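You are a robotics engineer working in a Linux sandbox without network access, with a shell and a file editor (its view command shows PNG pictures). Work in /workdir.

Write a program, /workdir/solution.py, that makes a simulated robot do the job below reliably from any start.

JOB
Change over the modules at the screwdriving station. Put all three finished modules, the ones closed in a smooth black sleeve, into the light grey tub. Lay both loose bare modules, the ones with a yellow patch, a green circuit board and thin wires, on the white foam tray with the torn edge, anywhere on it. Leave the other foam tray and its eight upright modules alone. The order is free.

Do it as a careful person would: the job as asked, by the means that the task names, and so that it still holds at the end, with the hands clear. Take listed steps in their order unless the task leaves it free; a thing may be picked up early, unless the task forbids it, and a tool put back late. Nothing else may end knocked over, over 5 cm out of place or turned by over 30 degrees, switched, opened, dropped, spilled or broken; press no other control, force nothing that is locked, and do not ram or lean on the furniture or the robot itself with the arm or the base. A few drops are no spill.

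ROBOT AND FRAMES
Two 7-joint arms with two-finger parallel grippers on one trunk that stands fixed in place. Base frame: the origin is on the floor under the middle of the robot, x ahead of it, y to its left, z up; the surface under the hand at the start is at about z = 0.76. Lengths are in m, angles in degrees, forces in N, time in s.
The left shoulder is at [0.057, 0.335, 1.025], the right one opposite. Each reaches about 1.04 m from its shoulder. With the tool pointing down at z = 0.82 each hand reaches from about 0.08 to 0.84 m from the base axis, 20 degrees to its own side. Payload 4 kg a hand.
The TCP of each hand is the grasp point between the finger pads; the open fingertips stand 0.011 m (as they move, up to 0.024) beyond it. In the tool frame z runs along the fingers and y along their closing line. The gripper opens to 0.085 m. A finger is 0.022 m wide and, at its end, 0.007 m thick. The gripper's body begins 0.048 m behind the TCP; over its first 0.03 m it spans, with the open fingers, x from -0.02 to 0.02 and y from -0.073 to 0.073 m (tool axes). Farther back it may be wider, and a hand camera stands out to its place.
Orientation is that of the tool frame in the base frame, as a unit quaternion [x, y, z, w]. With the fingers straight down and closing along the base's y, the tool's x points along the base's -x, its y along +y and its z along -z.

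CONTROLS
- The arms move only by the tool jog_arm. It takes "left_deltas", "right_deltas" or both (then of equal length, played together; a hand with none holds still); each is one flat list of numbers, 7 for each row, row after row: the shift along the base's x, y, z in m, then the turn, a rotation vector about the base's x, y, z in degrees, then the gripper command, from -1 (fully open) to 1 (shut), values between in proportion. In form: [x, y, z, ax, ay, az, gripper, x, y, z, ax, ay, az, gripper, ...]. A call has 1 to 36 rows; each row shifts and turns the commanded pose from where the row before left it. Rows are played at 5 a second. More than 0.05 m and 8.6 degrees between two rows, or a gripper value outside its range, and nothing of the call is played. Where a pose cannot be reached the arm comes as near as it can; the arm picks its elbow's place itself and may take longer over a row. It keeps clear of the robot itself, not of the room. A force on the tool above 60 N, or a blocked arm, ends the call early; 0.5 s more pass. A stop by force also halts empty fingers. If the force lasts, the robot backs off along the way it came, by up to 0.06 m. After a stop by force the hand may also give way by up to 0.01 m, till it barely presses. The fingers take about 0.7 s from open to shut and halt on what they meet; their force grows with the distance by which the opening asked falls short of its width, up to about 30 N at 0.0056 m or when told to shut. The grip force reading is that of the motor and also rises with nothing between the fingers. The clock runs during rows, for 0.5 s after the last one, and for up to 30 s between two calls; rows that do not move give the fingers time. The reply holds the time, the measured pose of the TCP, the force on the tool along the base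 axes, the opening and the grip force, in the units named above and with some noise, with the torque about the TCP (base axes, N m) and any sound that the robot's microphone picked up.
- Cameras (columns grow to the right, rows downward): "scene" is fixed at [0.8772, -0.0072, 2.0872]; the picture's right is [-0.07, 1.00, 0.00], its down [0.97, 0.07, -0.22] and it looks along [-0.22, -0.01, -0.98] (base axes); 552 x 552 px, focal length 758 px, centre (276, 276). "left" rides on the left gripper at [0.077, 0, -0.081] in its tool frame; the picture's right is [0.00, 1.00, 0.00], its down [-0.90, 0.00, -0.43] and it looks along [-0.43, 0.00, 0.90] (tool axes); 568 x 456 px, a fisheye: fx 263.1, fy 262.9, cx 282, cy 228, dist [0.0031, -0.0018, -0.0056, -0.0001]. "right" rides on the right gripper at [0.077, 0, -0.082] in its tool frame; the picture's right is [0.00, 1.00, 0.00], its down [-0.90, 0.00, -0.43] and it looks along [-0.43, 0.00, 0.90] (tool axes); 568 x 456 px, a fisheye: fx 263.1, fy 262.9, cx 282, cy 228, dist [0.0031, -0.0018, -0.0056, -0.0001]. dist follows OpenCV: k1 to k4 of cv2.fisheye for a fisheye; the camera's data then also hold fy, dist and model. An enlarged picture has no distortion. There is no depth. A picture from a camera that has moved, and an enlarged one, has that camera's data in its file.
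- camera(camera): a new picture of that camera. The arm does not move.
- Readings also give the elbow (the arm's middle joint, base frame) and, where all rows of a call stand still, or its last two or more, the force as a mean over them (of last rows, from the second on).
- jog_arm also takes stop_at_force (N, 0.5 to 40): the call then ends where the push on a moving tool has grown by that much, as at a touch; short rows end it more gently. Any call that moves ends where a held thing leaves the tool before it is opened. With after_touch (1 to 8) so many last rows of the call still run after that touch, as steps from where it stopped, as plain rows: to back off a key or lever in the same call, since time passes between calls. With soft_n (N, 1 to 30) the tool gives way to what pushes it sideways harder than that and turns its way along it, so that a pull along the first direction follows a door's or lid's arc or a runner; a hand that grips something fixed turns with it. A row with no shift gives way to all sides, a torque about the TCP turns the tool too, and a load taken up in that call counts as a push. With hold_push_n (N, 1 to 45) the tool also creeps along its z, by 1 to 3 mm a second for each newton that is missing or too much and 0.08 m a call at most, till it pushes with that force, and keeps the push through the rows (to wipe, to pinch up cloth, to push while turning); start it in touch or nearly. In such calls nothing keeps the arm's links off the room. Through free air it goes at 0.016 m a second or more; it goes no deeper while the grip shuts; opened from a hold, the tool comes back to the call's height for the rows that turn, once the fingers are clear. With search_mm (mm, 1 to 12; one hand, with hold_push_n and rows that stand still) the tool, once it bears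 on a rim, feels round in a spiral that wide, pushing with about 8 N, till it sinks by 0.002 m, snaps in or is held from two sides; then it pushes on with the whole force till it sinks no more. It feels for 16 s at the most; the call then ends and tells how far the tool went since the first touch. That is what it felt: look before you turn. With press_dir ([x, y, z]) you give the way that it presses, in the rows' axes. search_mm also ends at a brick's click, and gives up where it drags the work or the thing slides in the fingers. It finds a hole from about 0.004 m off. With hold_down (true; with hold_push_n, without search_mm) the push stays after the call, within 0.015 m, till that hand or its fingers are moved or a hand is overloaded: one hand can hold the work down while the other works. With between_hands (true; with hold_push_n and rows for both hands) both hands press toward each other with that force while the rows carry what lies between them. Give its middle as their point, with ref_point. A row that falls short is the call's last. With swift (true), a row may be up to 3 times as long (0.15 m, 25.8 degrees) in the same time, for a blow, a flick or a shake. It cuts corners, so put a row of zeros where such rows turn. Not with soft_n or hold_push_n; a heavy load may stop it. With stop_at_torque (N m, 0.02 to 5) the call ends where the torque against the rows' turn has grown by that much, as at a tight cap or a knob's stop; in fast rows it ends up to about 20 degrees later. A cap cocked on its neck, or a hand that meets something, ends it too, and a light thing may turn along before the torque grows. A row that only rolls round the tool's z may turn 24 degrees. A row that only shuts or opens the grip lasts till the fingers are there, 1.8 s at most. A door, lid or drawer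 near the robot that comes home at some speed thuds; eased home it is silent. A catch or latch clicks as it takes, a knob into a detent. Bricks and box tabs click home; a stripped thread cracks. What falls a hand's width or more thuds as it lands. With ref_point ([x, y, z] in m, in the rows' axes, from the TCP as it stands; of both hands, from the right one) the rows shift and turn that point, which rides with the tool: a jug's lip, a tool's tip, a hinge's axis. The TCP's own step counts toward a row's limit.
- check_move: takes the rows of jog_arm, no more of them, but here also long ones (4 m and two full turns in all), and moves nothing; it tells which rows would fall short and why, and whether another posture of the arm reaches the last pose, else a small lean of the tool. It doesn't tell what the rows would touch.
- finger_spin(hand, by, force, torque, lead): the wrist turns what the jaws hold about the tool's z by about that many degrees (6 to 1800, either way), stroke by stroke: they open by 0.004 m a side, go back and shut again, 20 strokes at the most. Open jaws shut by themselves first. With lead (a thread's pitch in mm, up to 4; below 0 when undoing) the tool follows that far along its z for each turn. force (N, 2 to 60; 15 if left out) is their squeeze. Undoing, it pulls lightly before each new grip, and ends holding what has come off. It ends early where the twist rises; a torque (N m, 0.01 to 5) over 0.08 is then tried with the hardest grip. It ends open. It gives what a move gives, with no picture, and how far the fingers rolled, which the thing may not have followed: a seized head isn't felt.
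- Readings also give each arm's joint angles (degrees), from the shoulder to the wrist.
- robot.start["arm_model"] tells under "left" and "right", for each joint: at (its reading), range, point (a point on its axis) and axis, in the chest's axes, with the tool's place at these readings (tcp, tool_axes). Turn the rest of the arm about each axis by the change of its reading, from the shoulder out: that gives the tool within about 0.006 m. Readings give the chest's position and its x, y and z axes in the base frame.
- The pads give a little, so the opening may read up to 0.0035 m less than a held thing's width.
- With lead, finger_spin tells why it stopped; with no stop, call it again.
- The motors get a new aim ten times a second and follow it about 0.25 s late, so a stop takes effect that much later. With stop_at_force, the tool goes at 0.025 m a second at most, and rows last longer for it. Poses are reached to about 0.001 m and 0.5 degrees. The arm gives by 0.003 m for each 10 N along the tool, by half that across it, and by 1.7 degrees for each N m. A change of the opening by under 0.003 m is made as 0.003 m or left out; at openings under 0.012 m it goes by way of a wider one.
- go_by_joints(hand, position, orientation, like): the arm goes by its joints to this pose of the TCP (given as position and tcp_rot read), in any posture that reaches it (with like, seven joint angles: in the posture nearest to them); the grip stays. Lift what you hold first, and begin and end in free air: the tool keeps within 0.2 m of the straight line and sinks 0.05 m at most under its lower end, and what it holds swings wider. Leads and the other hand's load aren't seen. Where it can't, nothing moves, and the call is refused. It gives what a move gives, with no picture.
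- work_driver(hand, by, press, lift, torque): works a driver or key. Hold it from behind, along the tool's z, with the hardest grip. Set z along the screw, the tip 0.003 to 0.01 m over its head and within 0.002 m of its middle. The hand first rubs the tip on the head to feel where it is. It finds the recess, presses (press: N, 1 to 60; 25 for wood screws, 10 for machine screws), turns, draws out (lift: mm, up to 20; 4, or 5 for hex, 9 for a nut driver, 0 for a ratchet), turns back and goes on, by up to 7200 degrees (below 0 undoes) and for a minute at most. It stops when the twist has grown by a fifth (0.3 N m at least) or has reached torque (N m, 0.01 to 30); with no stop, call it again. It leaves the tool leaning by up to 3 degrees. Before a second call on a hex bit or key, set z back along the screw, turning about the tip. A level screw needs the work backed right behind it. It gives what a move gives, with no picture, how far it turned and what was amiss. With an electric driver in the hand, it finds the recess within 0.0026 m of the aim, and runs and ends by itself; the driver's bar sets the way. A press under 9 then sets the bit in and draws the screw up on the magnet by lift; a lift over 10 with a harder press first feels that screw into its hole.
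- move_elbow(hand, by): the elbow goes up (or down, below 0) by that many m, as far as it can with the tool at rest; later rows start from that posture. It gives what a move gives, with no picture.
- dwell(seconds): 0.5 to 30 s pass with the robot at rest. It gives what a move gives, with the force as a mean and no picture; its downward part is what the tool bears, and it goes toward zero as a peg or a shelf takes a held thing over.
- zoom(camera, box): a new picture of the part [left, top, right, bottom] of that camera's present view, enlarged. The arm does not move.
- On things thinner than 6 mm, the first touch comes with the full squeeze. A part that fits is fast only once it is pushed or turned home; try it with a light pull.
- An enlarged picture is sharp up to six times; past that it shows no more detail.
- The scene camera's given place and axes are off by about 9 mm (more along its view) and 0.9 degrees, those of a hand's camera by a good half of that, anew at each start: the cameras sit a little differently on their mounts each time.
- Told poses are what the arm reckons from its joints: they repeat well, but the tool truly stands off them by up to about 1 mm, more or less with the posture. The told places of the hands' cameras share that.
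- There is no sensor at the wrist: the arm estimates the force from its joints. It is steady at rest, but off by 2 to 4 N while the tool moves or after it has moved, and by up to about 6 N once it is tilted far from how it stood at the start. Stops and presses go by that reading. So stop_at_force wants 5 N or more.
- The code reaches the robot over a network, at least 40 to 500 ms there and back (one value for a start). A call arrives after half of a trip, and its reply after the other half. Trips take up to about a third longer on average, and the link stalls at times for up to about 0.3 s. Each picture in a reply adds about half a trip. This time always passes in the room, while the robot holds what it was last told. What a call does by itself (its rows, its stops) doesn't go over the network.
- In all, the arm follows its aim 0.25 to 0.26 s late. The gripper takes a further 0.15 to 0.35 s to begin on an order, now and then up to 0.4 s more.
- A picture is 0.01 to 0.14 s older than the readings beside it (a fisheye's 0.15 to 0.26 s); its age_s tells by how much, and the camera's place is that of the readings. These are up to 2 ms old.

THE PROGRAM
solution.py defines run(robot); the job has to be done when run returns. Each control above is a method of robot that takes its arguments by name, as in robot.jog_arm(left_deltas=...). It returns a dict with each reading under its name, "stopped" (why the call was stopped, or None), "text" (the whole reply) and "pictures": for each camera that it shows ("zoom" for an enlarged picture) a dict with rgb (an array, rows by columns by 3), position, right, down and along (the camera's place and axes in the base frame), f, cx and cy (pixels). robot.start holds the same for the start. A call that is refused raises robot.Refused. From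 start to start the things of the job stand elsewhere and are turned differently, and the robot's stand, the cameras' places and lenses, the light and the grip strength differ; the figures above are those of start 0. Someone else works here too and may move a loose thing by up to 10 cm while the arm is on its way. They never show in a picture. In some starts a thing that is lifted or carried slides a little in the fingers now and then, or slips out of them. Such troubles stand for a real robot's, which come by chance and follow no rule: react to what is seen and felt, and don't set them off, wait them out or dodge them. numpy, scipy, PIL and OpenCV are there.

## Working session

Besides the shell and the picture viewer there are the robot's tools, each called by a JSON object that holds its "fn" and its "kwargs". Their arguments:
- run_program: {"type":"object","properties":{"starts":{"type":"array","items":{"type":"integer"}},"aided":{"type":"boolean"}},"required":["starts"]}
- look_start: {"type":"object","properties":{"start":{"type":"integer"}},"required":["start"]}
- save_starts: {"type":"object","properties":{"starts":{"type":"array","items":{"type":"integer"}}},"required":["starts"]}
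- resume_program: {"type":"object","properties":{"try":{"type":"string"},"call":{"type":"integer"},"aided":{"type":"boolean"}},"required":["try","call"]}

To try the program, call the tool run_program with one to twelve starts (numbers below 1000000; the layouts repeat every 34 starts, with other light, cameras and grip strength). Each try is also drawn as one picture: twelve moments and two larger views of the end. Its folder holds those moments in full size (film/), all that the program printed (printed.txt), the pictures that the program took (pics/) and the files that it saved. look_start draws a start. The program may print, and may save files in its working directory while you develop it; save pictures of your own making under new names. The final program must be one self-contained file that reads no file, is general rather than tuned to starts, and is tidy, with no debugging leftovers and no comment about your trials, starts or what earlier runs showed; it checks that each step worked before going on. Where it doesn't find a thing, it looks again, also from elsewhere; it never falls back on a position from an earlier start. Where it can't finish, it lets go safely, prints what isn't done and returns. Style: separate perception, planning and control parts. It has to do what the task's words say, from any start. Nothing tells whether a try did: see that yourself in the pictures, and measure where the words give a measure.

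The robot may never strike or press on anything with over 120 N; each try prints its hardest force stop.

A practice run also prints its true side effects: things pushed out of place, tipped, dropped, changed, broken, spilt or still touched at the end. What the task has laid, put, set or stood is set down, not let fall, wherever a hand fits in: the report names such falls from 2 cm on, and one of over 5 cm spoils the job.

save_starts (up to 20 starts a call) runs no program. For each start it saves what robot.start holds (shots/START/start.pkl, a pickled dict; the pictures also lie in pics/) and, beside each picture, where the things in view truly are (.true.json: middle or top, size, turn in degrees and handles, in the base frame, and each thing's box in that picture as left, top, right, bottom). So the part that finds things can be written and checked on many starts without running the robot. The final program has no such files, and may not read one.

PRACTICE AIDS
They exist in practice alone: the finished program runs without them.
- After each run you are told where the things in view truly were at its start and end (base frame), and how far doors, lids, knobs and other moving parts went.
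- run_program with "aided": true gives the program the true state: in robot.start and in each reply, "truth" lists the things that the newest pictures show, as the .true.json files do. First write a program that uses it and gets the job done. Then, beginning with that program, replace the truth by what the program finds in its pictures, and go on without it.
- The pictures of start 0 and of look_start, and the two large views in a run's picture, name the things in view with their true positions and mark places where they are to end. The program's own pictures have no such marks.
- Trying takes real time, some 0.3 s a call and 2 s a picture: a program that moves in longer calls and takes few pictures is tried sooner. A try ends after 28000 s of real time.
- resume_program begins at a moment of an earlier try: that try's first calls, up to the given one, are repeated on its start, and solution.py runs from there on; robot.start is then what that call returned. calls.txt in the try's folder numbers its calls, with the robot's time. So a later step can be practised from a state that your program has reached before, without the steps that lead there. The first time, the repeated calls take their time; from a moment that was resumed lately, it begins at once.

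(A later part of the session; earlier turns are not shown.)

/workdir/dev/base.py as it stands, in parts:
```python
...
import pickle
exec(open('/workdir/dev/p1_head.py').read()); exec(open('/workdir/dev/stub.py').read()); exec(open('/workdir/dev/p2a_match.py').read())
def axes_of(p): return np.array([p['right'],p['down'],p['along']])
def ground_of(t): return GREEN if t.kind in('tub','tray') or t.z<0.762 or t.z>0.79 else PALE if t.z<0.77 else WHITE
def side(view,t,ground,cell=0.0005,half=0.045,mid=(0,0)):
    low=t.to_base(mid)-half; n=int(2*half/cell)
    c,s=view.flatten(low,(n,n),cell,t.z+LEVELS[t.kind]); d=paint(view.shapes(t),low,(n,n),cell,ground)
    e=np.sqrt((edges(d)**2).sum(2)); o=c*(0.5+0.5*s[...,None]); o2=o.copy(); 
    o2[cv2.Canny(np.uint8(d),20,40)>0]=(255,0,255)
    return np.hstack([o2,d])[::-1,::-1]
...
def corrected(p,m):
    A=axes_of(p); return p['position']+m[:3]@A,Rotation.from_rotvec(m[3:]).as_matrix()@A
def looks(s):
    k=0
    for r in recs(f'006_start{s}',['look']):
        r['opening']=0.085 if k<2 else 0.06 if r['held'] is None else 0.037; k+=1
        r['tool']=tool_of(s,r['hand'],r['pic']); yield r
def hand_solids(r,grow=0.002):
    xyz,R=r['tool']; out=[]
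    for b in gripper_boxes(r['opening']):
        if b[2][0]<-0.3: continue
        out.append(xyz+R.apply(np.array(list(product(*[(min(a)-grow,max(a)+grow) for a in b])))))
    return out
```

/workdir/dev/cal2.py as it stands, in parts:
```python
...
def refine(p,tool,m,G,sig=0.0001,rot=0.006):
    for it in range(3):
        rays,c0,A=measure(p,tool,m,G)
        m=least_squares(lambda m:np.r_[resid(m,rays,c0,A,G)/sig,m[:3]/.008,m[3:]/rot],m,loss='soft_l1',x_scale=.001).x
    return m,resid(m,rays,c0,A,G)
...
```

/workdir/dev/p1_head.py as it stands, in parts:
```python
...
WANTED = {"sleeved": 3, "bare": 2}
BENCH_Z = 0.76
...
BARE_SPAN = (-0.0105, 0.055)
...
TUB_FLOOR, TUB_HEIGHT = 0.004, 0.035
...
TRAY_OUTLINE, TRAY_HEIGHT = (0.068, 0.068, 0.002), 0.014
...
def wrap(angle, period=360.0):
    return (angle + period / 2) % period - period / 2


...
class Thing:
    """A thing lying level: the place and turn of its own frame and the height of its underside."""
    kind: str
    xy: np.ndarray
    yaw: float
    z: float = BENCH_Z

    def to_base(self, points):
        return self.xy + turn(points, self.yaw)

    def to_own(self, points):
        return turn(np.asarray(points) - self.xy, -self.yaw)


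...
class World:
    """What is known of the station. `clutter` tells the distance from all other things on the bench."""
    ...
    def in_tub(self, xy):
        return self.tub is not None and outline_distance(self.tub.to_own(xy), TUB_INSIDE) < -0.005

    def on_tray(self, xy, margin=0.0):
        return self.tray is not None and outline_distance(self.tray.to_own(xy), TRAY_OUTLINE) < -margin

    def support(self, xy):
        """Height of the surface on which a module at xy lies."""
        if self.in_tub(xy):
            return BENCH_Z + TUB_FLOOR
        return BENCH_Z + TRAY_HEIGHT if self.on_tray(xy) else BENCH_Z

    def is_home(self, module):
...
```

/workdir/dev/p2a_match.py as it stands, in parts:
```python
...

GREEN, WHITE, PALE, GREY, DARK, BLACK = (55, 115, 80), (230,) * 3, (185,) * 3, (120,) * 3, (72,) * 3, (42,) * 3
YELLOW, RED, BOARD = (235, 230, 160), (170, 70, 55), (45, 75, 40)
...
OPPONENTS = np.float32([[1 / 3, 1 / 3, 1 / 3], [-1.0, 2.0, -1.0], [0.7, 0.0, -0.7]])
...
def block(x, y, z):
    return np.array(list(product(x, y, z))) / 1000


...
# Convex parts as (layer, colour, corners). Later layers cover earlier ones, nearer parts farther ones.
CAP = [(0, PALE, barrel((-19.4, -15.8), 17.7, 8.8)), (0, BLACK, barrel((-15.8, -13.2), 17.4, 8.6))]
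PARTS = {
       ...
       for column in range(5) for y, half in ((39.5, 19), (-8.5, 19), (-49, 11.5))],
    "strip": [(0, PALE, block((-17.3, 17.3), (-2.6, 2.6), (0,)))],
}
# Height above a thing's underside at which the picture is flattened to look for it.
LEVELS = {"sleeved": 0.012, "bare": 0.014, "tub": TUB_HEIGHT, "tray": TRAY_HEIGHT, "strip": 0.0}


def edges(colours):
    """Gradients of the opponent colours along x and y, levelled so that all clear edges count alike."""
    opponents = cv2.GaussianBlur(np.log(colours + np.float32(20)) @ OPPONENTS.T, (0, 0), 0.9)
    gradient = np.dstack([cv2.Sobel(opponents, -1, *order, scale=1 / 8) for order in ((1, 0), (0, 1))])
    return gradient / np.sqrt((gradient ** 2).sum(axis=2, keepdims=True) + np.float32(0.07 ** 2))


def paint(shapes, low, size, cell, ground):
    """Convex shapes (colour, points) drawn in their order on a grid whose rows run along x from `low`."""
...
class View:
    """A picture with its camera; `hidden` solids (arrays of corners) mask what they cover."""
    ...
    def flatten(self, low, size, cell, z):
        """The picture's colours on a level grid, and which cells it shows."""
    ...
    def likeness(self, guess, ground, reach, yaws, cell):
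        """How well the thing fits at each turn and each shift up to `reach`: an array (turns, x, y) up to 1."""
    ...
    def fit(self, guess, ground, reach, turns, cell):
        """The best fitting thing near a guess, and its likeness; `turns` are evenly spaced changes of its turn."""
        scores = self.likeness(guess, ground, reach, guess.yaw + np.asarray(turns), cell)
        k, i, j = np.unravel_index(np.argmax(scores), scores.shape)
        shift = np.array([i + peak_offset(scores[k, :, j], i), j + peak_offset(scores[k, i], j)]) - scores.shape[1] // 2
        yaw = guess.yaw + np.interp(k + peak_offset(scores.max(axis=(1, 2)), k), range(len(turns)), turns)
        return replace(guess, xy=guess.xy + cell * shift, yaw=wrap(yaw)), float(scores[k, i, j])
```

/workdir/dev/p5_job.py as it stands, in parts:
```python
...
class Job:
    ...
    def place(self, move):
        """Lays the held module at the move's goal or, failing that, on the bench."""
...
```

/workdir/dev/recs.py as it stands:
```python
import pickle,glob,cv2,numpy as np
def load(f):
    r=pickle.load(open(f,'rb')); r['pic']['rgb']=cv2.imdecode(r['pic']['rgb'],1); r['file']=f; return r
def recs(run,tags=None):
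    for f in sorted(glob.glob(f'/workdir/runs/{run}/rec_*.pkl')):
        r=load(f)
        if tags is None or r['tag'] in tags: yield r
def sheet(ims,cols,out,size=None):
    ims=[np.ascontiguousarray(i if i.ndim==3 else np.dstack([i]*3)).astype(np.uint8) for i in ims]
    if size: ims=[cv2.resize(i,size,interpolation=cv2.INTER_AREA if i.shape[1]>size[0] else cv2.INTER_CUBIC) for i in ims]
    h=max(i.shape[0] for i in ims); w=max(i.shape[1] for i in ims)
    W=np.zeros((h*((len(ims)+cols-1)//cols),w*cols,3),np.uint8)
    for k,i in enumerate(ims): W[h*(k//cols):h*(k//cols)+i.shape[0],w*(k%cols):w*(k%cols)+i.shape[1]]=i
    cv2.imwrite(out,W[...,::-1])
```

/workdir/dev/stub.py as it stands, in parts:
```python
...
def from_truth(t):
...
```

```bash
cd /workdir/dev; python - <<'E'
s=open('p2a_match.py').read()
s=s.replace('''    "strip": [(0, PALE, block((-17.3, 17.3), (-2.6, 2.6), (0,)))],
''','').replace(', "strip": 0.0}','}')
s=s.replace('''        return replace(guess, xy=guess.xy + cell * shift, yaw=wrap(yaw)), float(scores[k, i, j])''','''        return replace(guess, xy=guess.xy + cell * shift, yaw=wrap(yaw), likeness=float(scores[k, i, j]))''')
s=s.replace("The best fitting thing near a guess, and its likeness;","The best fitting thing near a guess;")
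open('p2a_match.py','w').write(s)
s=open('p1_head.py').read()
s=s.replace('''    z: float = BENCH_Z

    def to_base''','''    z: float = BENCH_Z
    likeness: float = 0.0

    def to_base''')
open('p1_head.py','w').write(s)
E
cat > p2b_find.py <<'E'


MIN_LIKENESS = {"sleeved": 0.3, "bare": 0.3, "tub": 0.3, "tray": 0.3}


def find_container(view, kind, centre, half):
    """The tub or the tray, if the view shows it within a square about `centre`."""
    rough = view.fit(Thing(kind, centre, 0.0), GREEN, half, np.arange(0, 180 if kind == "tub" else 360, 7.5), 0.003)
    near = view.fit(rough, GREEN, 0.006, (-6, -3, 0, 3, 6), 0.0015)
    exact = view.fit(near, GREEN, 0.002, (-2, -1, 0, 1, 2), 0.0008)
    return replace(exact, likeness=near.likeness) if near.likeness > MIN_LIKENESS[kind] else None


def module_candidates(view, world, centre, half):
    """Rough places and turns of what looks like a module within a square, on bench, tray or tub floor."""
    cell, yaws = 0.0016, np.arange(0, 360, 10)
    steps = np.arange(-np.ceil(half / cell), np.ceil(half / cell) + 1) * cell
    grid = centre + np.dstack(np.meshgrid(steps, steps, indexing="ij"))
    supports = world.support(grid)
    for z, kind in product(np.unique(supports), WANTED):
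        scores = view.likeness(Thing(kind, centre, 0.0, z), ground_colour(z), half, yaws, cell)
        best = scores.max(axis=0) * (supports == z)
        for i, j in np.argwhere((best == cv2.dilate(best, np.ones((15, 15)))) & (best > 0.45)):
            yield Thing(kind, grid[i, j], yaws[scores[:, i, j].argmax()], z, best[i, j])


def ground_colour(z):
    return GREEN if z < BENCH_Z + TUB_FLOOR / 2 else PALE if z < BENCH_Z + TRAY_HEIGHT / 2 else WHITE


def settle(view, rough):
    """A module's exact place. A sleeved one is nearly square, so all four of its turns are compared."""
    ground = ground_colour(rough.z)
    quarters = (0, 90, 180, 270) if rough.kind == "sleeved" else (0,)
    near = view.fit(rough, ground, 0.004, (-8, -4, 0, 4, 8), 0.0012)
    return max((view.fit(replace(near, yaw=near.yaw + quarter), ground, 0.005, (-2, 0, 2), 0.0007) for quarter in quarters),
               key=lambda module: module.likeness)


def distinct(modules, spacing):
    """The likeliest of modules that lie too near each other to be two."""
    kept = []
    for module in sorted(modules, key=lambda module: -module.likeness):
        if all(np.linalg.norm(module.xy - other.xy) > spacing for other in kept):
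            kept.append(module)
    return kept


def find_modules(view, world, centre, half):
    """The modules within a square, sought in windows small enough for one angle of view."""
    count = int(np.ceil(half / (0.3 * (view.position[2] - BENCH_Z))))
    offsets = (np.arange(count) * 2 + 1 - count) * half / count
    rough = [module for offset in product(offsets, offsets)
             for module in module_candidates(view, world, centre + offset, half / count)]
    found = [settle(view, module) for kind in WANTED
             for module in distinct([module for module in rough if module.kind == kind], 0.012)[:6]]
    return distinct([module for module in found if module.likeness > MIN_LIKENESS[module.kind]], 0.021)
E
python - <<'E'
s=open('/workdir/dev/p1_head.py').read()
s=s.replace('''        """Height of the surface on which a module at xy lies."""
        if self.in_tub(xy):
            return BENCH_Z + TUB_FLOOR
        return BENCH_Z + TRAY_HEIGHT if self.on_tray(xy) else BENCH_Z
''','''        """Height of the surface on which a module lies at each of the places xy (..., 2)."""
        level = np.full(np.shape(xy)[:-1], BENCH_Z)
        return level + np.where(self.in_tub(xy), TUB_FLOOR, np.where(self.on_tray(xy), TRAY_HEIGHT, 0.0))
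''')
open('/workdir/dev/p1_head.py','w').write(s)
s=open('/workdir/dev/base.py').read()
s=s.replace("exec(open('/workdir/dev/p2a_match.py').read())","exec(open('/workdir/dev/p2a_match.py').read()); exec(open('/workdir/dev/p2b_find.py').read()); cv2.setNumThreads(1); np.set_printoptions(suppress=True,linewidth=200,precision=2)")
open('/workdir/dev/base.py','w').write(s)
E
cat > mk_mounts.py <<'E'
from cal2 import *
D=pickle.load(open('cal.pkl','rb')); G=np.array([.04353,.04873,-.0266,.00746]); out={}
for key,d in D.items():
    p,tool=d['pics'][1]; out[key]=refine(p,tool,d['m0'],G)[0]
pickle.dump(out,open('mounts_cal.pkl','wb'))
E
python mk_mounts.py
cat > t2.py <<'E'
from base import *
M=pickle.load(open('mounts_cal.pkl','rb')); rows=[]
for s in map(int,sys.argv[2:]):
    for r in list(looks(s))[:16]:
        p=r['pic']; hid=hand_solids(r); T=from_truth(r['truth'])
        if r['held']:
            k,xy,yaw,z=r['held']; h=Thing(k,xy,yaw,z); T=[t for t in T if t.z<0.79]
            lo,hi=BARE_SPAN if k=='bare' else (-.02,.027); hi=.012 if k=='bare' else hi
            c=np.array(list(product((lo-.004,hi+.004),(-.02,.02),(0,.018)))); hid.append(np.column_stack([h.to_base(c[:,:2]),z+c[:,2]]))
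        v=View(p,*corrected(p,M[s,r['hand']]),hid); t0=time.time(); w=World()
        C=[]
        for k in ('tub','tray'):
            tt=[t for t in T if t.kind==k]; setattr(w,k,tt[0] if tt else None)
            f=find_container(v,k,r['focus'],0.13)
            if f: C.append(f)
        t1=time.time(); F=find_modules(v,w,r['focus'],0.075)+C; t2=time.time()
        for f in F:
            t=min([t for t in T if t.kind==f.kind],key=lambda t:np.linalg.norm(t.xy-f.xy),default=None)
            ok=t is not None and np.linalg.norm(t.xy-f.xy)<0.012
            rows.append((r['file'][14:],f.kind,'hit' if ok else 'FALSE',round(f.likeness,2),*((np.round((f.xy-t.xy)*1000,1),round(wrap(f.yaw-t.yaw,180 if f.kind=='tub' else 360),1)) if ok else (f.xy.round(3),0)),round(f.z,3),round(np.linalg.norm(f.xy-r['focus']),2)))
        for t in T:
            if np.abs(t.xy-r['focus']).max()<(0.075 if t.kind in WANTED else 0.13) and not any(f.kind==t.kind and np.linalg.norm(t.xy-f.xy)<0.012 for f in F):
                rows.append((r['file'][14:],t.kind,'MISS',0,t.xy,0,round(t.z,3),round(np.linalg.norm(t.xy-r['focus']),2)))
print('time',t1-t0,t2-t1)
pickle.dump(rows,open(sys.argv[1],'wb'))
E
cat > rep.py <<'E'
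import pickle,sys,numpy as np
np.set_printoptions(suppress=True,linewidth=200,precision=3)
rows=sum((pickle.load(open(f,'rb')) for f in sys.argv[1:]),[])
for k in ('sleeved','bare','tub','tray'):
    H=[r for r in rows if r[1]==k and r[2]=='hit']; F=[r for r in rows if r[1]==k and r[2]=='FALSE']
    if H: print(k,len(H),'hits',np.percentile([r[3] for r in H],[0,5,25,50,100]),'err',np.percentile([np.linalg.norm(r[4]) for r in H],[50,90,100]),'yaw',np.percentile([r[5] for r in H],[0,10,50,90,100]))
    print('  false',len(F),sorted([r[3] for r in F])[::-1][:12])
    for r in sorted(H,key=lambda r:r[3])[:4]+[r for r in H if abs(r[5])>5]+sorted(F,key=lambda r:-r[3])[:3]+[r for r in rows if r[1]==k and r[2]=='MISS']: print('    ',*r)
E
export OMP_NUM_THREADS=1; time (python t2.py a.pkl 0 1 2 & python t2.py b.pkl 3 10 11; wait); python rep.py a.pkl b.pkl
```

```text
time 0.8641016483306885 2.6295831203460693
time 1.1929702758789062 3.0241458415985107
sleeved 46 hits [0.48  0.515 0.7   0.755 0.87 ] err [1.54  3.836 5.045] yaw [-179.6  -179.25   -0.1   178.65  180.  ]
  false 40 [0.84, 0.56, 0.54, 0.52, 0.46, 0.46, 0.46, 0.45, 0.45, 0.43, 0.43, 0.42]
     006_start10/rec_012.pkl sleeved hit 0.48 [-1.2 -4.6] -177.1 0.774 0.07
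     006_start11/rec_018.pkl sleeved hit 0.49 [-3.9 -3.2] 177.9 0.774 0.07
     006_start1/rec_012.pkl sleeved hit 0.51 [-0.6 -4.4] 179.4 0.774 0.08
     006_start0/rec_012.pkl sleeved hit 0.53 [-1.6 -1.9] -179.5 0.774 0.08
     006_start0/rec_012.pkl sleeved hit 0.72 [-1.1 -2.1] -179.6 0.774 0.0
     006_start0/rec_012.pkl sleeved hit 0.53 [-1.6 -1.9] -179.5 0.774 0.08
     006_start1/rec_012.pkl sleeved hit 0.73 [-0.4 -3.4] -179.3 0.774 0.0
     006_start1/rec_012.pkl sleeved hit 0.51 [-0.6 -4.4] 179.4 0.774 0.08
     006_start2/rec_018.pkl sleeved hit 0.76 [-0.7 -2.9] 179.9 0.774 0.0
     006_start2/rec_018.pkl sleeved hit 0.53 [-1.2 -3.4] 179.5 0.774 0.08
     006_start3/rec_012.pkl sleeved hit 0.73 [-0.3 -3.1] -179.5 0.774 0.0
     006_start3/rec_012.pkl sleeved hit 0.53 [ 0.3 -3.3] -179.2 0.774 0.08
     006_start3/rec_019.pkl sleeved hit 0.71 [ 0.4 -3.4] 179.8 0.774 0.0
     006_start10/rec_012.pkl sleeved hit 0.7 [-0.7 -4.9] -178.9 0.774 0.0
     006_start10/rec_012.pkl sleeved hit 0.48 [-1.2 -4.6] -177.1 0.774 0.07
     006_start10/rec_019.pkl sleeved hit 0.7 [-0.9 -3.9] 180.0 0.774 0.0
     006_start11/rec_018.pkl sleeved hit 0.73 [-1.5 -2.7] -179.4 0.774 0.0
     006_start11/rec_018.pkl sleeved hit 0.49 [-3.9 -3.2] 177.9 0.774 0.07
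     006_start11/rec_009.pkl sleeved FALSE 0.84 [ 0.562 -0.158] 0 0.76 0.02
     006_start10/rec_023.pkl sleeved FALSE 0.56 [ 0.811 -0.099] 0 0.774 0.04
     006_start11/rec_036.pkl sleeved FALSE 0.54 [ 0.833 -0.231] 0 0.774 0.04
     006_start11/rec_009.pkl sleeved MISS 0 [ 0.579 -0.118] 0 0.76 0.06
bare 17 hits [0.53  0.562 0.62  0.64  0.7  ] err [ 1.253  2.682 11.673] yaw [-179.3    -2.18   -1.5    -0.52    1.1 ]
  false 27 [0.5, 0.48, 0.48, 0.47, 0.46, 0.46, 0.45, 0.44, 0.43, 0.43, 0.43, 0.42]
     006_start3/rec_030.pkl bare hit 0.53 [ 0.8 -1.3] -0.8 0.774 0.05
     006_start0/rec_036.pkl bare hit 0.57 [-1.   1.5] 1.1 0.774 0.09
     006_start2/rec_036.pkl bare hit 0.58 [ 0.2 -0.7] -0.4 0.774 0.09
     006_start11/rec_036.pkl bare hit 0.59 [ 4.  -0.1] -179.3 0.774 0.07
     006_start11/rec_036.pkl bare hit 0.59 [ 4.  -0.1] -179.3 0.774 0.07
     006_start2/rec_025.pkl bare FALSE 0.5 [ 0.787 -0.11 ] 0 0.774 0.06
     006_start0/rec_013.pkl bare FALSE 0.48 [0.81  0.151] 0 0.764 0.08
     006_start11/rec_025.pkl bare FALSE 0.48 [ 0.845 -0.234] 0 0.774 0.06
tub 32 hits [0.56  0.617 0.63  0.66  0.8  ] err [1.118 1.718 2.247] yaw [-0.7  -0.39  0.05  0.48  0.6 ]
  false 20 [0.51, 0.43, 0.42, 0.38, 0.36, 0.34, 0.34, 0.33, 0.32, 0.32, 0.32, 0.32]
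     006_start2/rec_028.pkl tub hit 0.56 [-1.1 -0.2] 0.5 0.76 0.15
     006_start11/rec_028.pkl tub hit 0.6 [-1.7 -0.9] 0.1 0.76 0.14
     006_start0/rec_007.pkl tub hit 0.63 [ 1.1 -0.3] -0.4 0.76 0.12
     006_start0/rec_008.pkl tub hit 0.63 [0.4 2. ] 0.3 0.76 0.12
     006_start0/rec_023.pkl tub FALSE 0.51 [ 0.862 -0.113] 0 0.76 0.05
     006_start2/rec_029.pkl tub FALSE 0.43 [ 0.784 -0.092] 0 0.76 0.05
     006_start3/rec_023.pkl tub FALSE 0.42 [ 0.852 -0.172] 0 0.76 0.05
tray 29 hits [0.37  0.564 0.59  0.61  0.73 ] err [2.402 3.665 7.058] yaw [-89.3   -0.42   0.4    0.6   90.3 ]
  false 17 [0.46, 0.45, 0.45, 0.45, 0.43, 0.43, 0.43, 0.42, 0.42, 0.42, 0.42, 0.41]
     006_start0/rec_012.pkl tray hit 0.37 [-1.7  6.3] -89.3 0.76 0.04
     006_start0/rec_023.pkl tray hit 0.56 [7.  0.9] 90.3 0.76 0.03
     006_start1/rec_012.pkl tray hit 0.57 [-0.5 -2.8] -0.5 0.76 0.03
     006_start10/rec_012.pkl tray hit 0.57 [-1. -4.] 0.4 0.76 0.03
     006_start0/rec_012.pkl tray hit 0.37 [-1.7  6.3] -89.3 0.76 0.04
     006_start0/rec_023.pkl tray hit 0.56 [7.  0.9] 90.3 0.76 0.03
     006_start1/rec_009.pkl tray FALSE 0.46 [ 0.764 -0.221] 0 0.76 0.18
     006_start0/rec_013.pkl tray FALSE 0.45 [0.806 0.11 ] 0 0.76 0.04
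     006_start3/rec_013.pkl tray FALSE 0.45 [0.81  0.056] 0 0.76 0.04
     006_start0/rec_019.pkl tray MISS 0 [ 0.869 -0.123] 0 0.76 0.05
     006_start1/rec_019.pkl tray MISS 0 [ 0.788 -0.223] 0 0.76 0.05
     006_start2/rec_025.pkl tray MISS 0 [ 0.787 -0.1  ] 0 0.76 0.05
     006_start3/rec_019.pkl tray MISS 0 [ 0.857 -0.181] 0 0.76 0.05
     006_start10/rec_019.pkl tray MISS 0 [ 0.864 -0.142] 0 0.76 0.05
     006_start11/rec_025.pkl tray MISS 0 [ 0.839 -0.27 ] 0 0.76 0.05
real	2m38.846s
user	4m57.327s
sys	0m2.052s
```

```bash
cd /workdir/dev; cat > t3.py <<'E'
from base import *
M=pickle.load(open('mounts_cal.pkl','rb'))
def view_of(name):
    s=int(name.split('start')[1].split('/')[0]); r=[r for r in looks(s) if r['file'].endswith(name)][0]
    return r,View(r['pic'],*corrected(r['pic'],M[s,r['hand']]),hand_solids(r))
ims=[]
for name,kind,xy,z in [('start0/rec_012.pkl','sleeved',(.8588,-.1532),.774),('start0/rec_012.pkl','sleeved',(.9208,-.1062),.774),('start10/rec_012.pkl','sleeved',None,.774),('start3/rec_019.pkl','sleeved',None,.774),
   ('start10/rec_023.pkl','sleeved',(.811,-.099),.774),('start11/rec_036.pkl','sleeved',(.833,-.231),.774),('start2/rec_025.pkl','bare',(.787,-.11),.774),('start0/rec_013.pkl','bare',(.81,.151),.764),('start11/rec_025.pkl','bare',(.845,-.234),.774),('start11/rec_036.pkl','bare',(.84,-.3),.774)]:
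    r,v=view_of(name); xy=np.array(xy if xy else r['focus'])
    f=v.fit(Thing(kind,xy,0,z),ground_colour(z),0.02 if name!='start11/rec_036.pkl' or kind!='bare' else .04,np.arange(0,360,10),.0016); f=settle(v,f); print(name,f,f.likeness)
    ims.append(side(v,f,ground_colour(z),.0004,.055))
sheet(ims,3,'../pics/a.png')
E
python t3.py
```

```text
start0/rec_012.pkl sleeved(0.8576,-0.1552,93.5,z0.774) 0.7176756858825684
start0/rec_012.pkl sleeved(0.9192,-0.1081,93.5,z0.774) 0.530625581741333
start10/rec_012.pkl sleeved(0.8495,-0.1751,88.0,z0.774) 0.7097213864326477
start3/rec_019.pkl sleeved(0.9095,-0.1705,88.7,z0.774) 0.7038684487342834
start10/rec_023.pkl sleeved(0.8326,-0.1008,175.4,z0.774) 0.4495611786842346
start11/rec_036.pkl sleeved(0.8339,-0.2320,-99.4,z0.774) 0.4205470681190491
start2/rec_025.pkl bare(0.7874,-0.1095,174.5,z0.774) 0.5033906698226929
start0/rec_013.pkl bare(0.8103,0.1509,-90.3,z0.764) 0.4628419578075409
start11/rec_025.pkl bare(0.8450,-0.2342,168.9,z0.774) 0.4852553606033325
start11/rec_036.pkl bare(0.8118,-0.2936,-10.4,z0.774) 0.6135733723640442
```

View /workdir/pics/a.png

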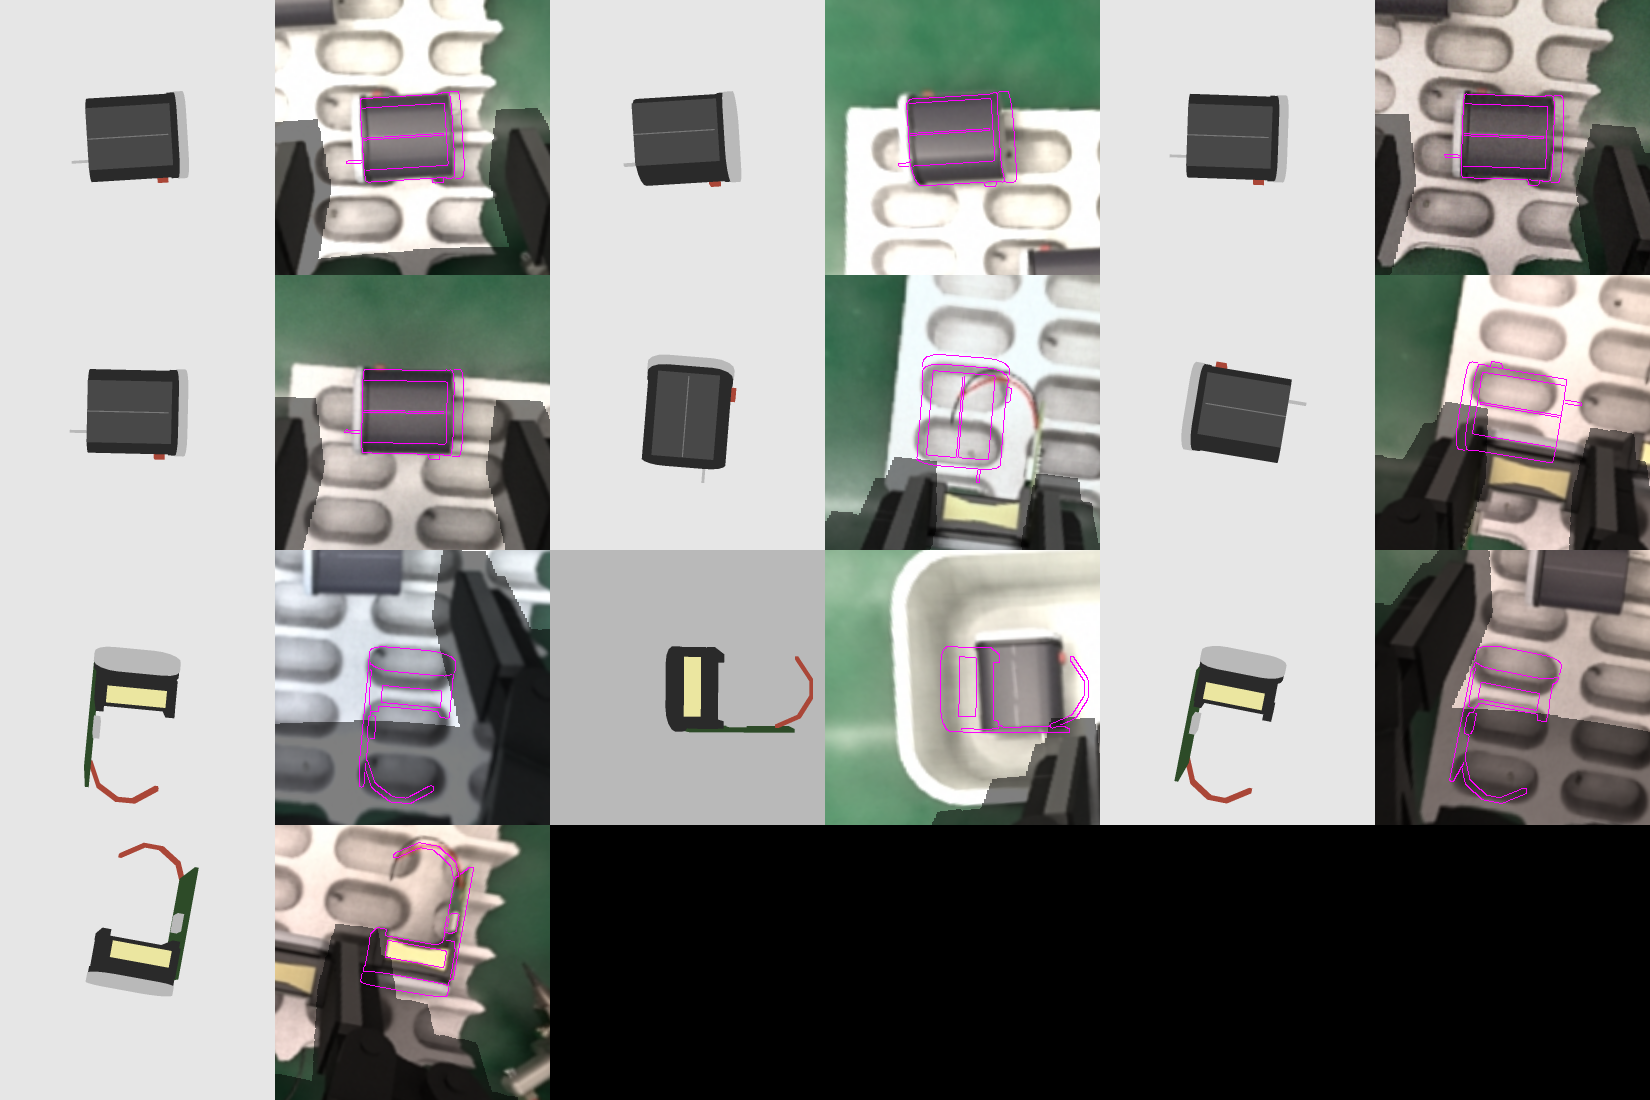

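```bash
cd /workdir/dev; python - <<'E'
s=open('p2a_match.py').read()
s=s.replace("CAP = [(0, PALE, barrel","CAP = [(0, WHITE, barrel")
s=s.replace("(55, 115, 80), (230,) * 3, (185,) * 3,","(55, 115, 80), (220,) * 3, (175,) * 3,")
s=s.replace('''def edges(colours):
    """Gradients of the opponent colours along x and y, levelled so that all clear edges count alike."""
    opponents = cv2.GaussianBlur(np.log(colours + np.float32(20)) @ OPPONENTS.T, (0, 0), 0.9)
    gradient = np.dstack([cv2.Sobel(opponents, -1, *order, scale=1 / 8) for order in ((1, 0), (0, 1))])
''','''def opponents(colours):
    return cv2.GaussianBlur(np.log(colours + np.float32(20)) @ OPPONENTS.T, (0, 0), 0.9)


def edges(colours):
    """Gradients of the opponent colours along x and y, levelled so that all clear edges count alike."""
    shades = opponents(colours)
    gradient = np.dstack([cv2.Sobel(shades, -1, *order, scale=1 / 8) for order in ((1, 0), (0, 1))])
''')
s+='''
    def compare_colours(self, thing, ground):
        """How well the colours of the thing and its near surroundings agree with the picture's, and how much of it shows."""
        cell, shapes = 0.001, self.shapes(thing)
        span = np.vstack([points for _, points in shapes])
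        low, size = span.min(axis=0) - 6 * cell, np.int32(np.ptp(span, axis=0) / cell) + 13
        drawing = paint(shapes, low, size, cell, ground)
        colours, shown = self.flatten(low, size, cell, thing.z + LEVELS[thing.kind])
        body = np.uint8((drawing != np.float32(ground)).any(axis=2))
        area = (cv2.dilate(body, np.ones((7, 7), np.uint8)) > 0) & (shown > 0)
        if not area.any():
            return 0.0, 0.0
        seen, model = (shades[area] - shades[area].mean(axis=0) for shades in map(opponents, (colours, drawing)))
        return 2 * (seen * model).sum() / ((seen ** 2 + model ** 2).sum() + 1e-9), shown[body > 0].mean()
'''
open('p2a_match.py','w').write(s)
s=open('p2b_find.py').read()
s=s.replace('''    near = view.fit(rough, GREEN, 0.006, (-6, -3, 0, 3, 6), 0.0015)
''','''    near = max((view.fit(replace(rough, yaw=rough.yaw + quarter), GREEN, 0.009, (-4, -2, 0, 2, 4), 0.0015)
                for quarter in ((0,) if kind == "tub" else (0, 90, 180, 270))), key=lambda thing: thing.likeness)
''')
open('p2b_find.py','w').write(s)
s=open('t2.py').read()
s=s.replace("round(np.linalg.norm(f.xy-r['focus']),2)))","round(np.linalg.norm(f.xy-r['focus']),2),np.array(v.compare_colours(f,ground_of(f)))))")
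open('t2.py','w').write(s)
s=open('rep.py').read()
s+='''    for nm,X in (('hit',H),('false',F)):
        if X: c=np.array([r[8][0] for r in X]); l=np.array([r[3] for r in X]); print('  colour',nm,np.percentile(c,[0,5,50,95,100]),'product',np.percentile(c*l,[0,5,50,90,95,100]))
'''
open('rep.py','w').write(s)
E
export OMP_NUM_THREADS=1; time (python t2.py a.pkl 0 1 2 & python t2.py b.pkl 3 10 11; wait); python rep.py a.pkl b.pkl
```

```text
time 1.502377986907959 3.87326717376709
time 1.185779333114624 2.822676181793213
sleeved 45 hits [0.51  0.544 0.72  0.79  0.88 ] err [1.02  3.468 5.109] yaw [-179.     -0.46    0.2   107.16  179.9 ]
  false 68 [0.85, 0.62, 0.58, 0.53, 0.51, 0.5, 0.5, 0.49, 0.49, 0.48, 0.47, 0.47]
     006_start10/rec_012.pkl sleeved hit 0.51 [-1.5 -4.6] -179.0 0.774 0.07 [0.541 1.   ]
     006_start11/rec_018.pkl sleeved hit 0.53 [-3.9 -3.3] 177.8 0.774 0.07 [0.498 1.   ]
     006_start1/rec_012.pkl sleeved hit 0.54 [-0.7 -4.6] 178.8 0.774 0.08 [0.494 1.   ]
     006_start0/rec_012.pkl sleeved hit 0.56 [-1.6 -2. ] 179.5 0.774 0.08 [0.513 1.   ]
     006_start0/rec_012.pkl sleeved hit 0.56 [-1.6 -2. ] 179.5 0.774 0.08 [0.513 1.   ]
     006_start1/rec_012.pkl sleeved hit 0.54 [-0.7 -4.6] 178.8 0.774 0.08 [0.494 1.   ]
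     006_start2/rec_018.pkl sleeved hit 0.57 [-1.2 -3.4] 179.9 0.774 0.08 [0.474 1.   ]
     006_start3/rec_012.pkl sleeved hit 0.56 [-0.  -3.5] 179.9 0.774 0.08 [0.543 1.   ]
     006_start10/rec_012.pkl sleeved hit 0.51 [-1.5 -4.6] -179.0 0.774 0.07 [0.541 1.   ]
     006_start11/rec_018.pkl sleeved hit 0.53 [-3.9 -3.3] 177.8 0.774 0.07 [0.498 1.   ]
     006_start11/rec_009.pkl sleeved FALSE 0.85 [ 0.562 -0.158] 0 0.76 0.02 [0.871 1.   ]
     006_start10/rec_023.pkl sleeved FALSE 0.62 [ 0.811 -0.099] 0 0.774 0.04 [0.46  0.389]
     006_start11/rec_036.pkl sleeved FALSE 0.58 [ 0.833 -0.231] 0 0.774 0.04 [0.487 0.43 ]
     006_start11/rec_009.pkl sleeved MISS 0 [ 0.579 -0.118] 0 0.76 0.06
  colour hit [0.474 0.501 0.794 0.871 0.898] product [0.264 0.271 0.635 0.74  0.751 0.781]
  colour false [-0.262  0.094  0.242  0.415  0.871] product [-0.079  0.031  0.107  0.16   0.174  0.74 ]
bare 17 hits [0.56  0.584 0.62  0.65  0.7  ] err [ 1.253  2.572 11.673] yaw [-179.3    -2.14   -1.5    -0.54   -0.1 ]
  false 20 [0.51, 0.5, 0.49, 0.47, 0.46, 0.46, 0.44, 0.44, 0.43, 0.43, 0.43, 0.43]
     006_start3/rec_030.pkl bare hit 0.56 [ 0.9 -1.2] -0.7 0.774 0.05 [0.582 0.997]
     006_start0/rec_036.pkl bare hit 0.59 [-1.   0.9] -0.1 0.774 0.09 [0.703 1.   ]
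     006_start11/rec_036.pkl bare hit 0.6 [ 4.1 -0.1] -179.3 0.774 0.07 [0.603 0.557]
     006_start2/rec_036.pkl bare hit 0.61 [ 0.2 -0.7] -0.3 0.774 0.09 [0.682 1.   ]
     006_start11/rec_036.pkl bare hit 0.6 [ 4.1 -0.1] -179.3 0.774 0.07 [0.603 0.557]
     006_start11/rec_036.pkl bare FALSE 0.51 [ 0.835 -0.277] 0 0.774 0.04 [0.414 0.682]
     006_start2/rec_029.pkl bare FALSE 0.5 [ 0.789 -0.113] 0 0.774 0.02 [0.264 0.788]
     006_start10/rec_023.pkl bare FALSE 0.49 [ 0.816 -0.144] 0 0.774 0.04 [0.488 0.655]
  colour hit [0.569 0.58  0.705 0.771 0.793] product [0.326 0.355 0.456 0.513 0.53  0.555]
  colour false [0.088 0.132 0.293 0.417 0.488] product [0.028 0.054 0.137 0.183 0.212 0.239]
tub 32 hits [0.56  0.611 0.64  0.66  0.79 ] err [1.118 1.718 2.247] yaw [-0.6  -0.4  -0.    0.39  0.6 ]
  false 18 [0.5, 0.42, 0.41, 0.38, 0.35, 0.35, 0.33, 0.33, 0.32, 0.32, 0.32, 0.32]
     006_start2/rec_028.pkl tub hit 0.56 [-1.1 -0.2] 0.5 0.76 0.15 [0.512 1.   ]
     006_start11/rec_028.pkl tub hit 0.6 [-1.7 -0.9] 0.2 0.76 0.14 [0.569 1.   ]
     006_start0/rec_008.pkl tub hit 0.62 [0.4 2. ] 0.3 0.76 0.12 [0.724 1.   ]
     006_start0/rec_007.pkl tub hit 0.63 [ 1.1 -0.3] -0.4 0.76 0.12 [0.696 1.   ]
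     006_start0/rec_023.pkl tub FALSE 0.5 [ 0.862 -0.113] 0 0.76 0.05 [0.479 0.691]
     006_start2/rec_029.pkl tub FALSE 0.42 [ 0.784 -0.092] 0 0.76 0.05 [0.569 0.761]
     006_start3/rec_023.pkl tub FALSE 0.41 [ 0.852 -0.172] 0 0.76 0.05 [0.578 0.72 ]
  colour hit [0.493 0.513 0.711 0.773 0.79 ] product [0.287 0.323 0.461 0.597 0.608 0.614]
  colour false [-0.003  0.028  0.393  0.57   0.578] product [-0.001  0.009  0.124  0.238  0.239  0.239]
tray 29 hits [0.51  0.564 0.59  0.61  0.71 ] err [2.159 3.15  4.123] yaw [-0.6 -0.4  0.4  0.6  0.7]
  false 19 [0.47, 0.45, 0.45, 0.44, 0.43, 0.43, 0.43, 0.42, 0.42, 0.42, 0.41, 0.41]
     006_start0/rec_012.pkl tray hit 0.51 [-1.2 -1.5] 0.5 0.76 0.03 [0.363 0.8  ]
     006_start3/rec_012.pkl tray hit 0.56 [-0.8 -2.3] 0.4 0.76 0.03 [0.418 0.83 ]
     006_start1/rec_012.pkl tray hit 0.57 [-0.5 -2.8] -0.6 0.76 0.03 [0.463 0.834]
     006_start2/rec_018.pkl tray hit 0.57 [-0.1 -2.4] 0.4 0.76 0.03 [0.461 0.855]
     006_start1/rec_009.pkl tray FALSE 0.47 [ 0.764 -0.221] 0 0.76 0.18 [0.386 0.87 ]
     006_start0/rec_013.pkl tray FALSE 0.45 [0.806 0.11 ] 0 0.76 0.04 [0.488 0.658]
     006_start11/rec_019.pkl tray FALSE 0.45 [ 0.813 -0.028] 0 0.76 0.05 [0.519 0.645]
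     006_start0/rec_019.pkl tray MISS 0 [ 0.869 -0.123] 0 0.76 0.05
     006_start1/rec_019.pkl tray MISS 0 [ 0.788 -0.223] 0 0.76 0.05
     006_start2/rec_025.pkl tray MISS 0 [ 0.787 -0.1  ] 0 0.76 0.05
     006_start3/rec_019.pkl tray MISS 0 [ 0.857 -0.181] 0 0.76 0.05
     006_start10/rec_019.pkl tray MISS 0 [ 0.864 -0.142] 0 0.76 0.05
     006_start11/rec_025.pkl tray MISS 0 [ 0.839 -0.27 ] 0 0.76 0.05
  colour hit [0.363 0.435 0.495 0.76  0.778] product [0.185 0.246 0.307 0.52  0.531 0.553]
  colour false [0.014 0.029 0.43  0.498 0.519] product [0.004 0.01  0.184 0.219 0.221 0.233]
real	2m50.210s
user	5m22.674s
sys	0m2.109s
```

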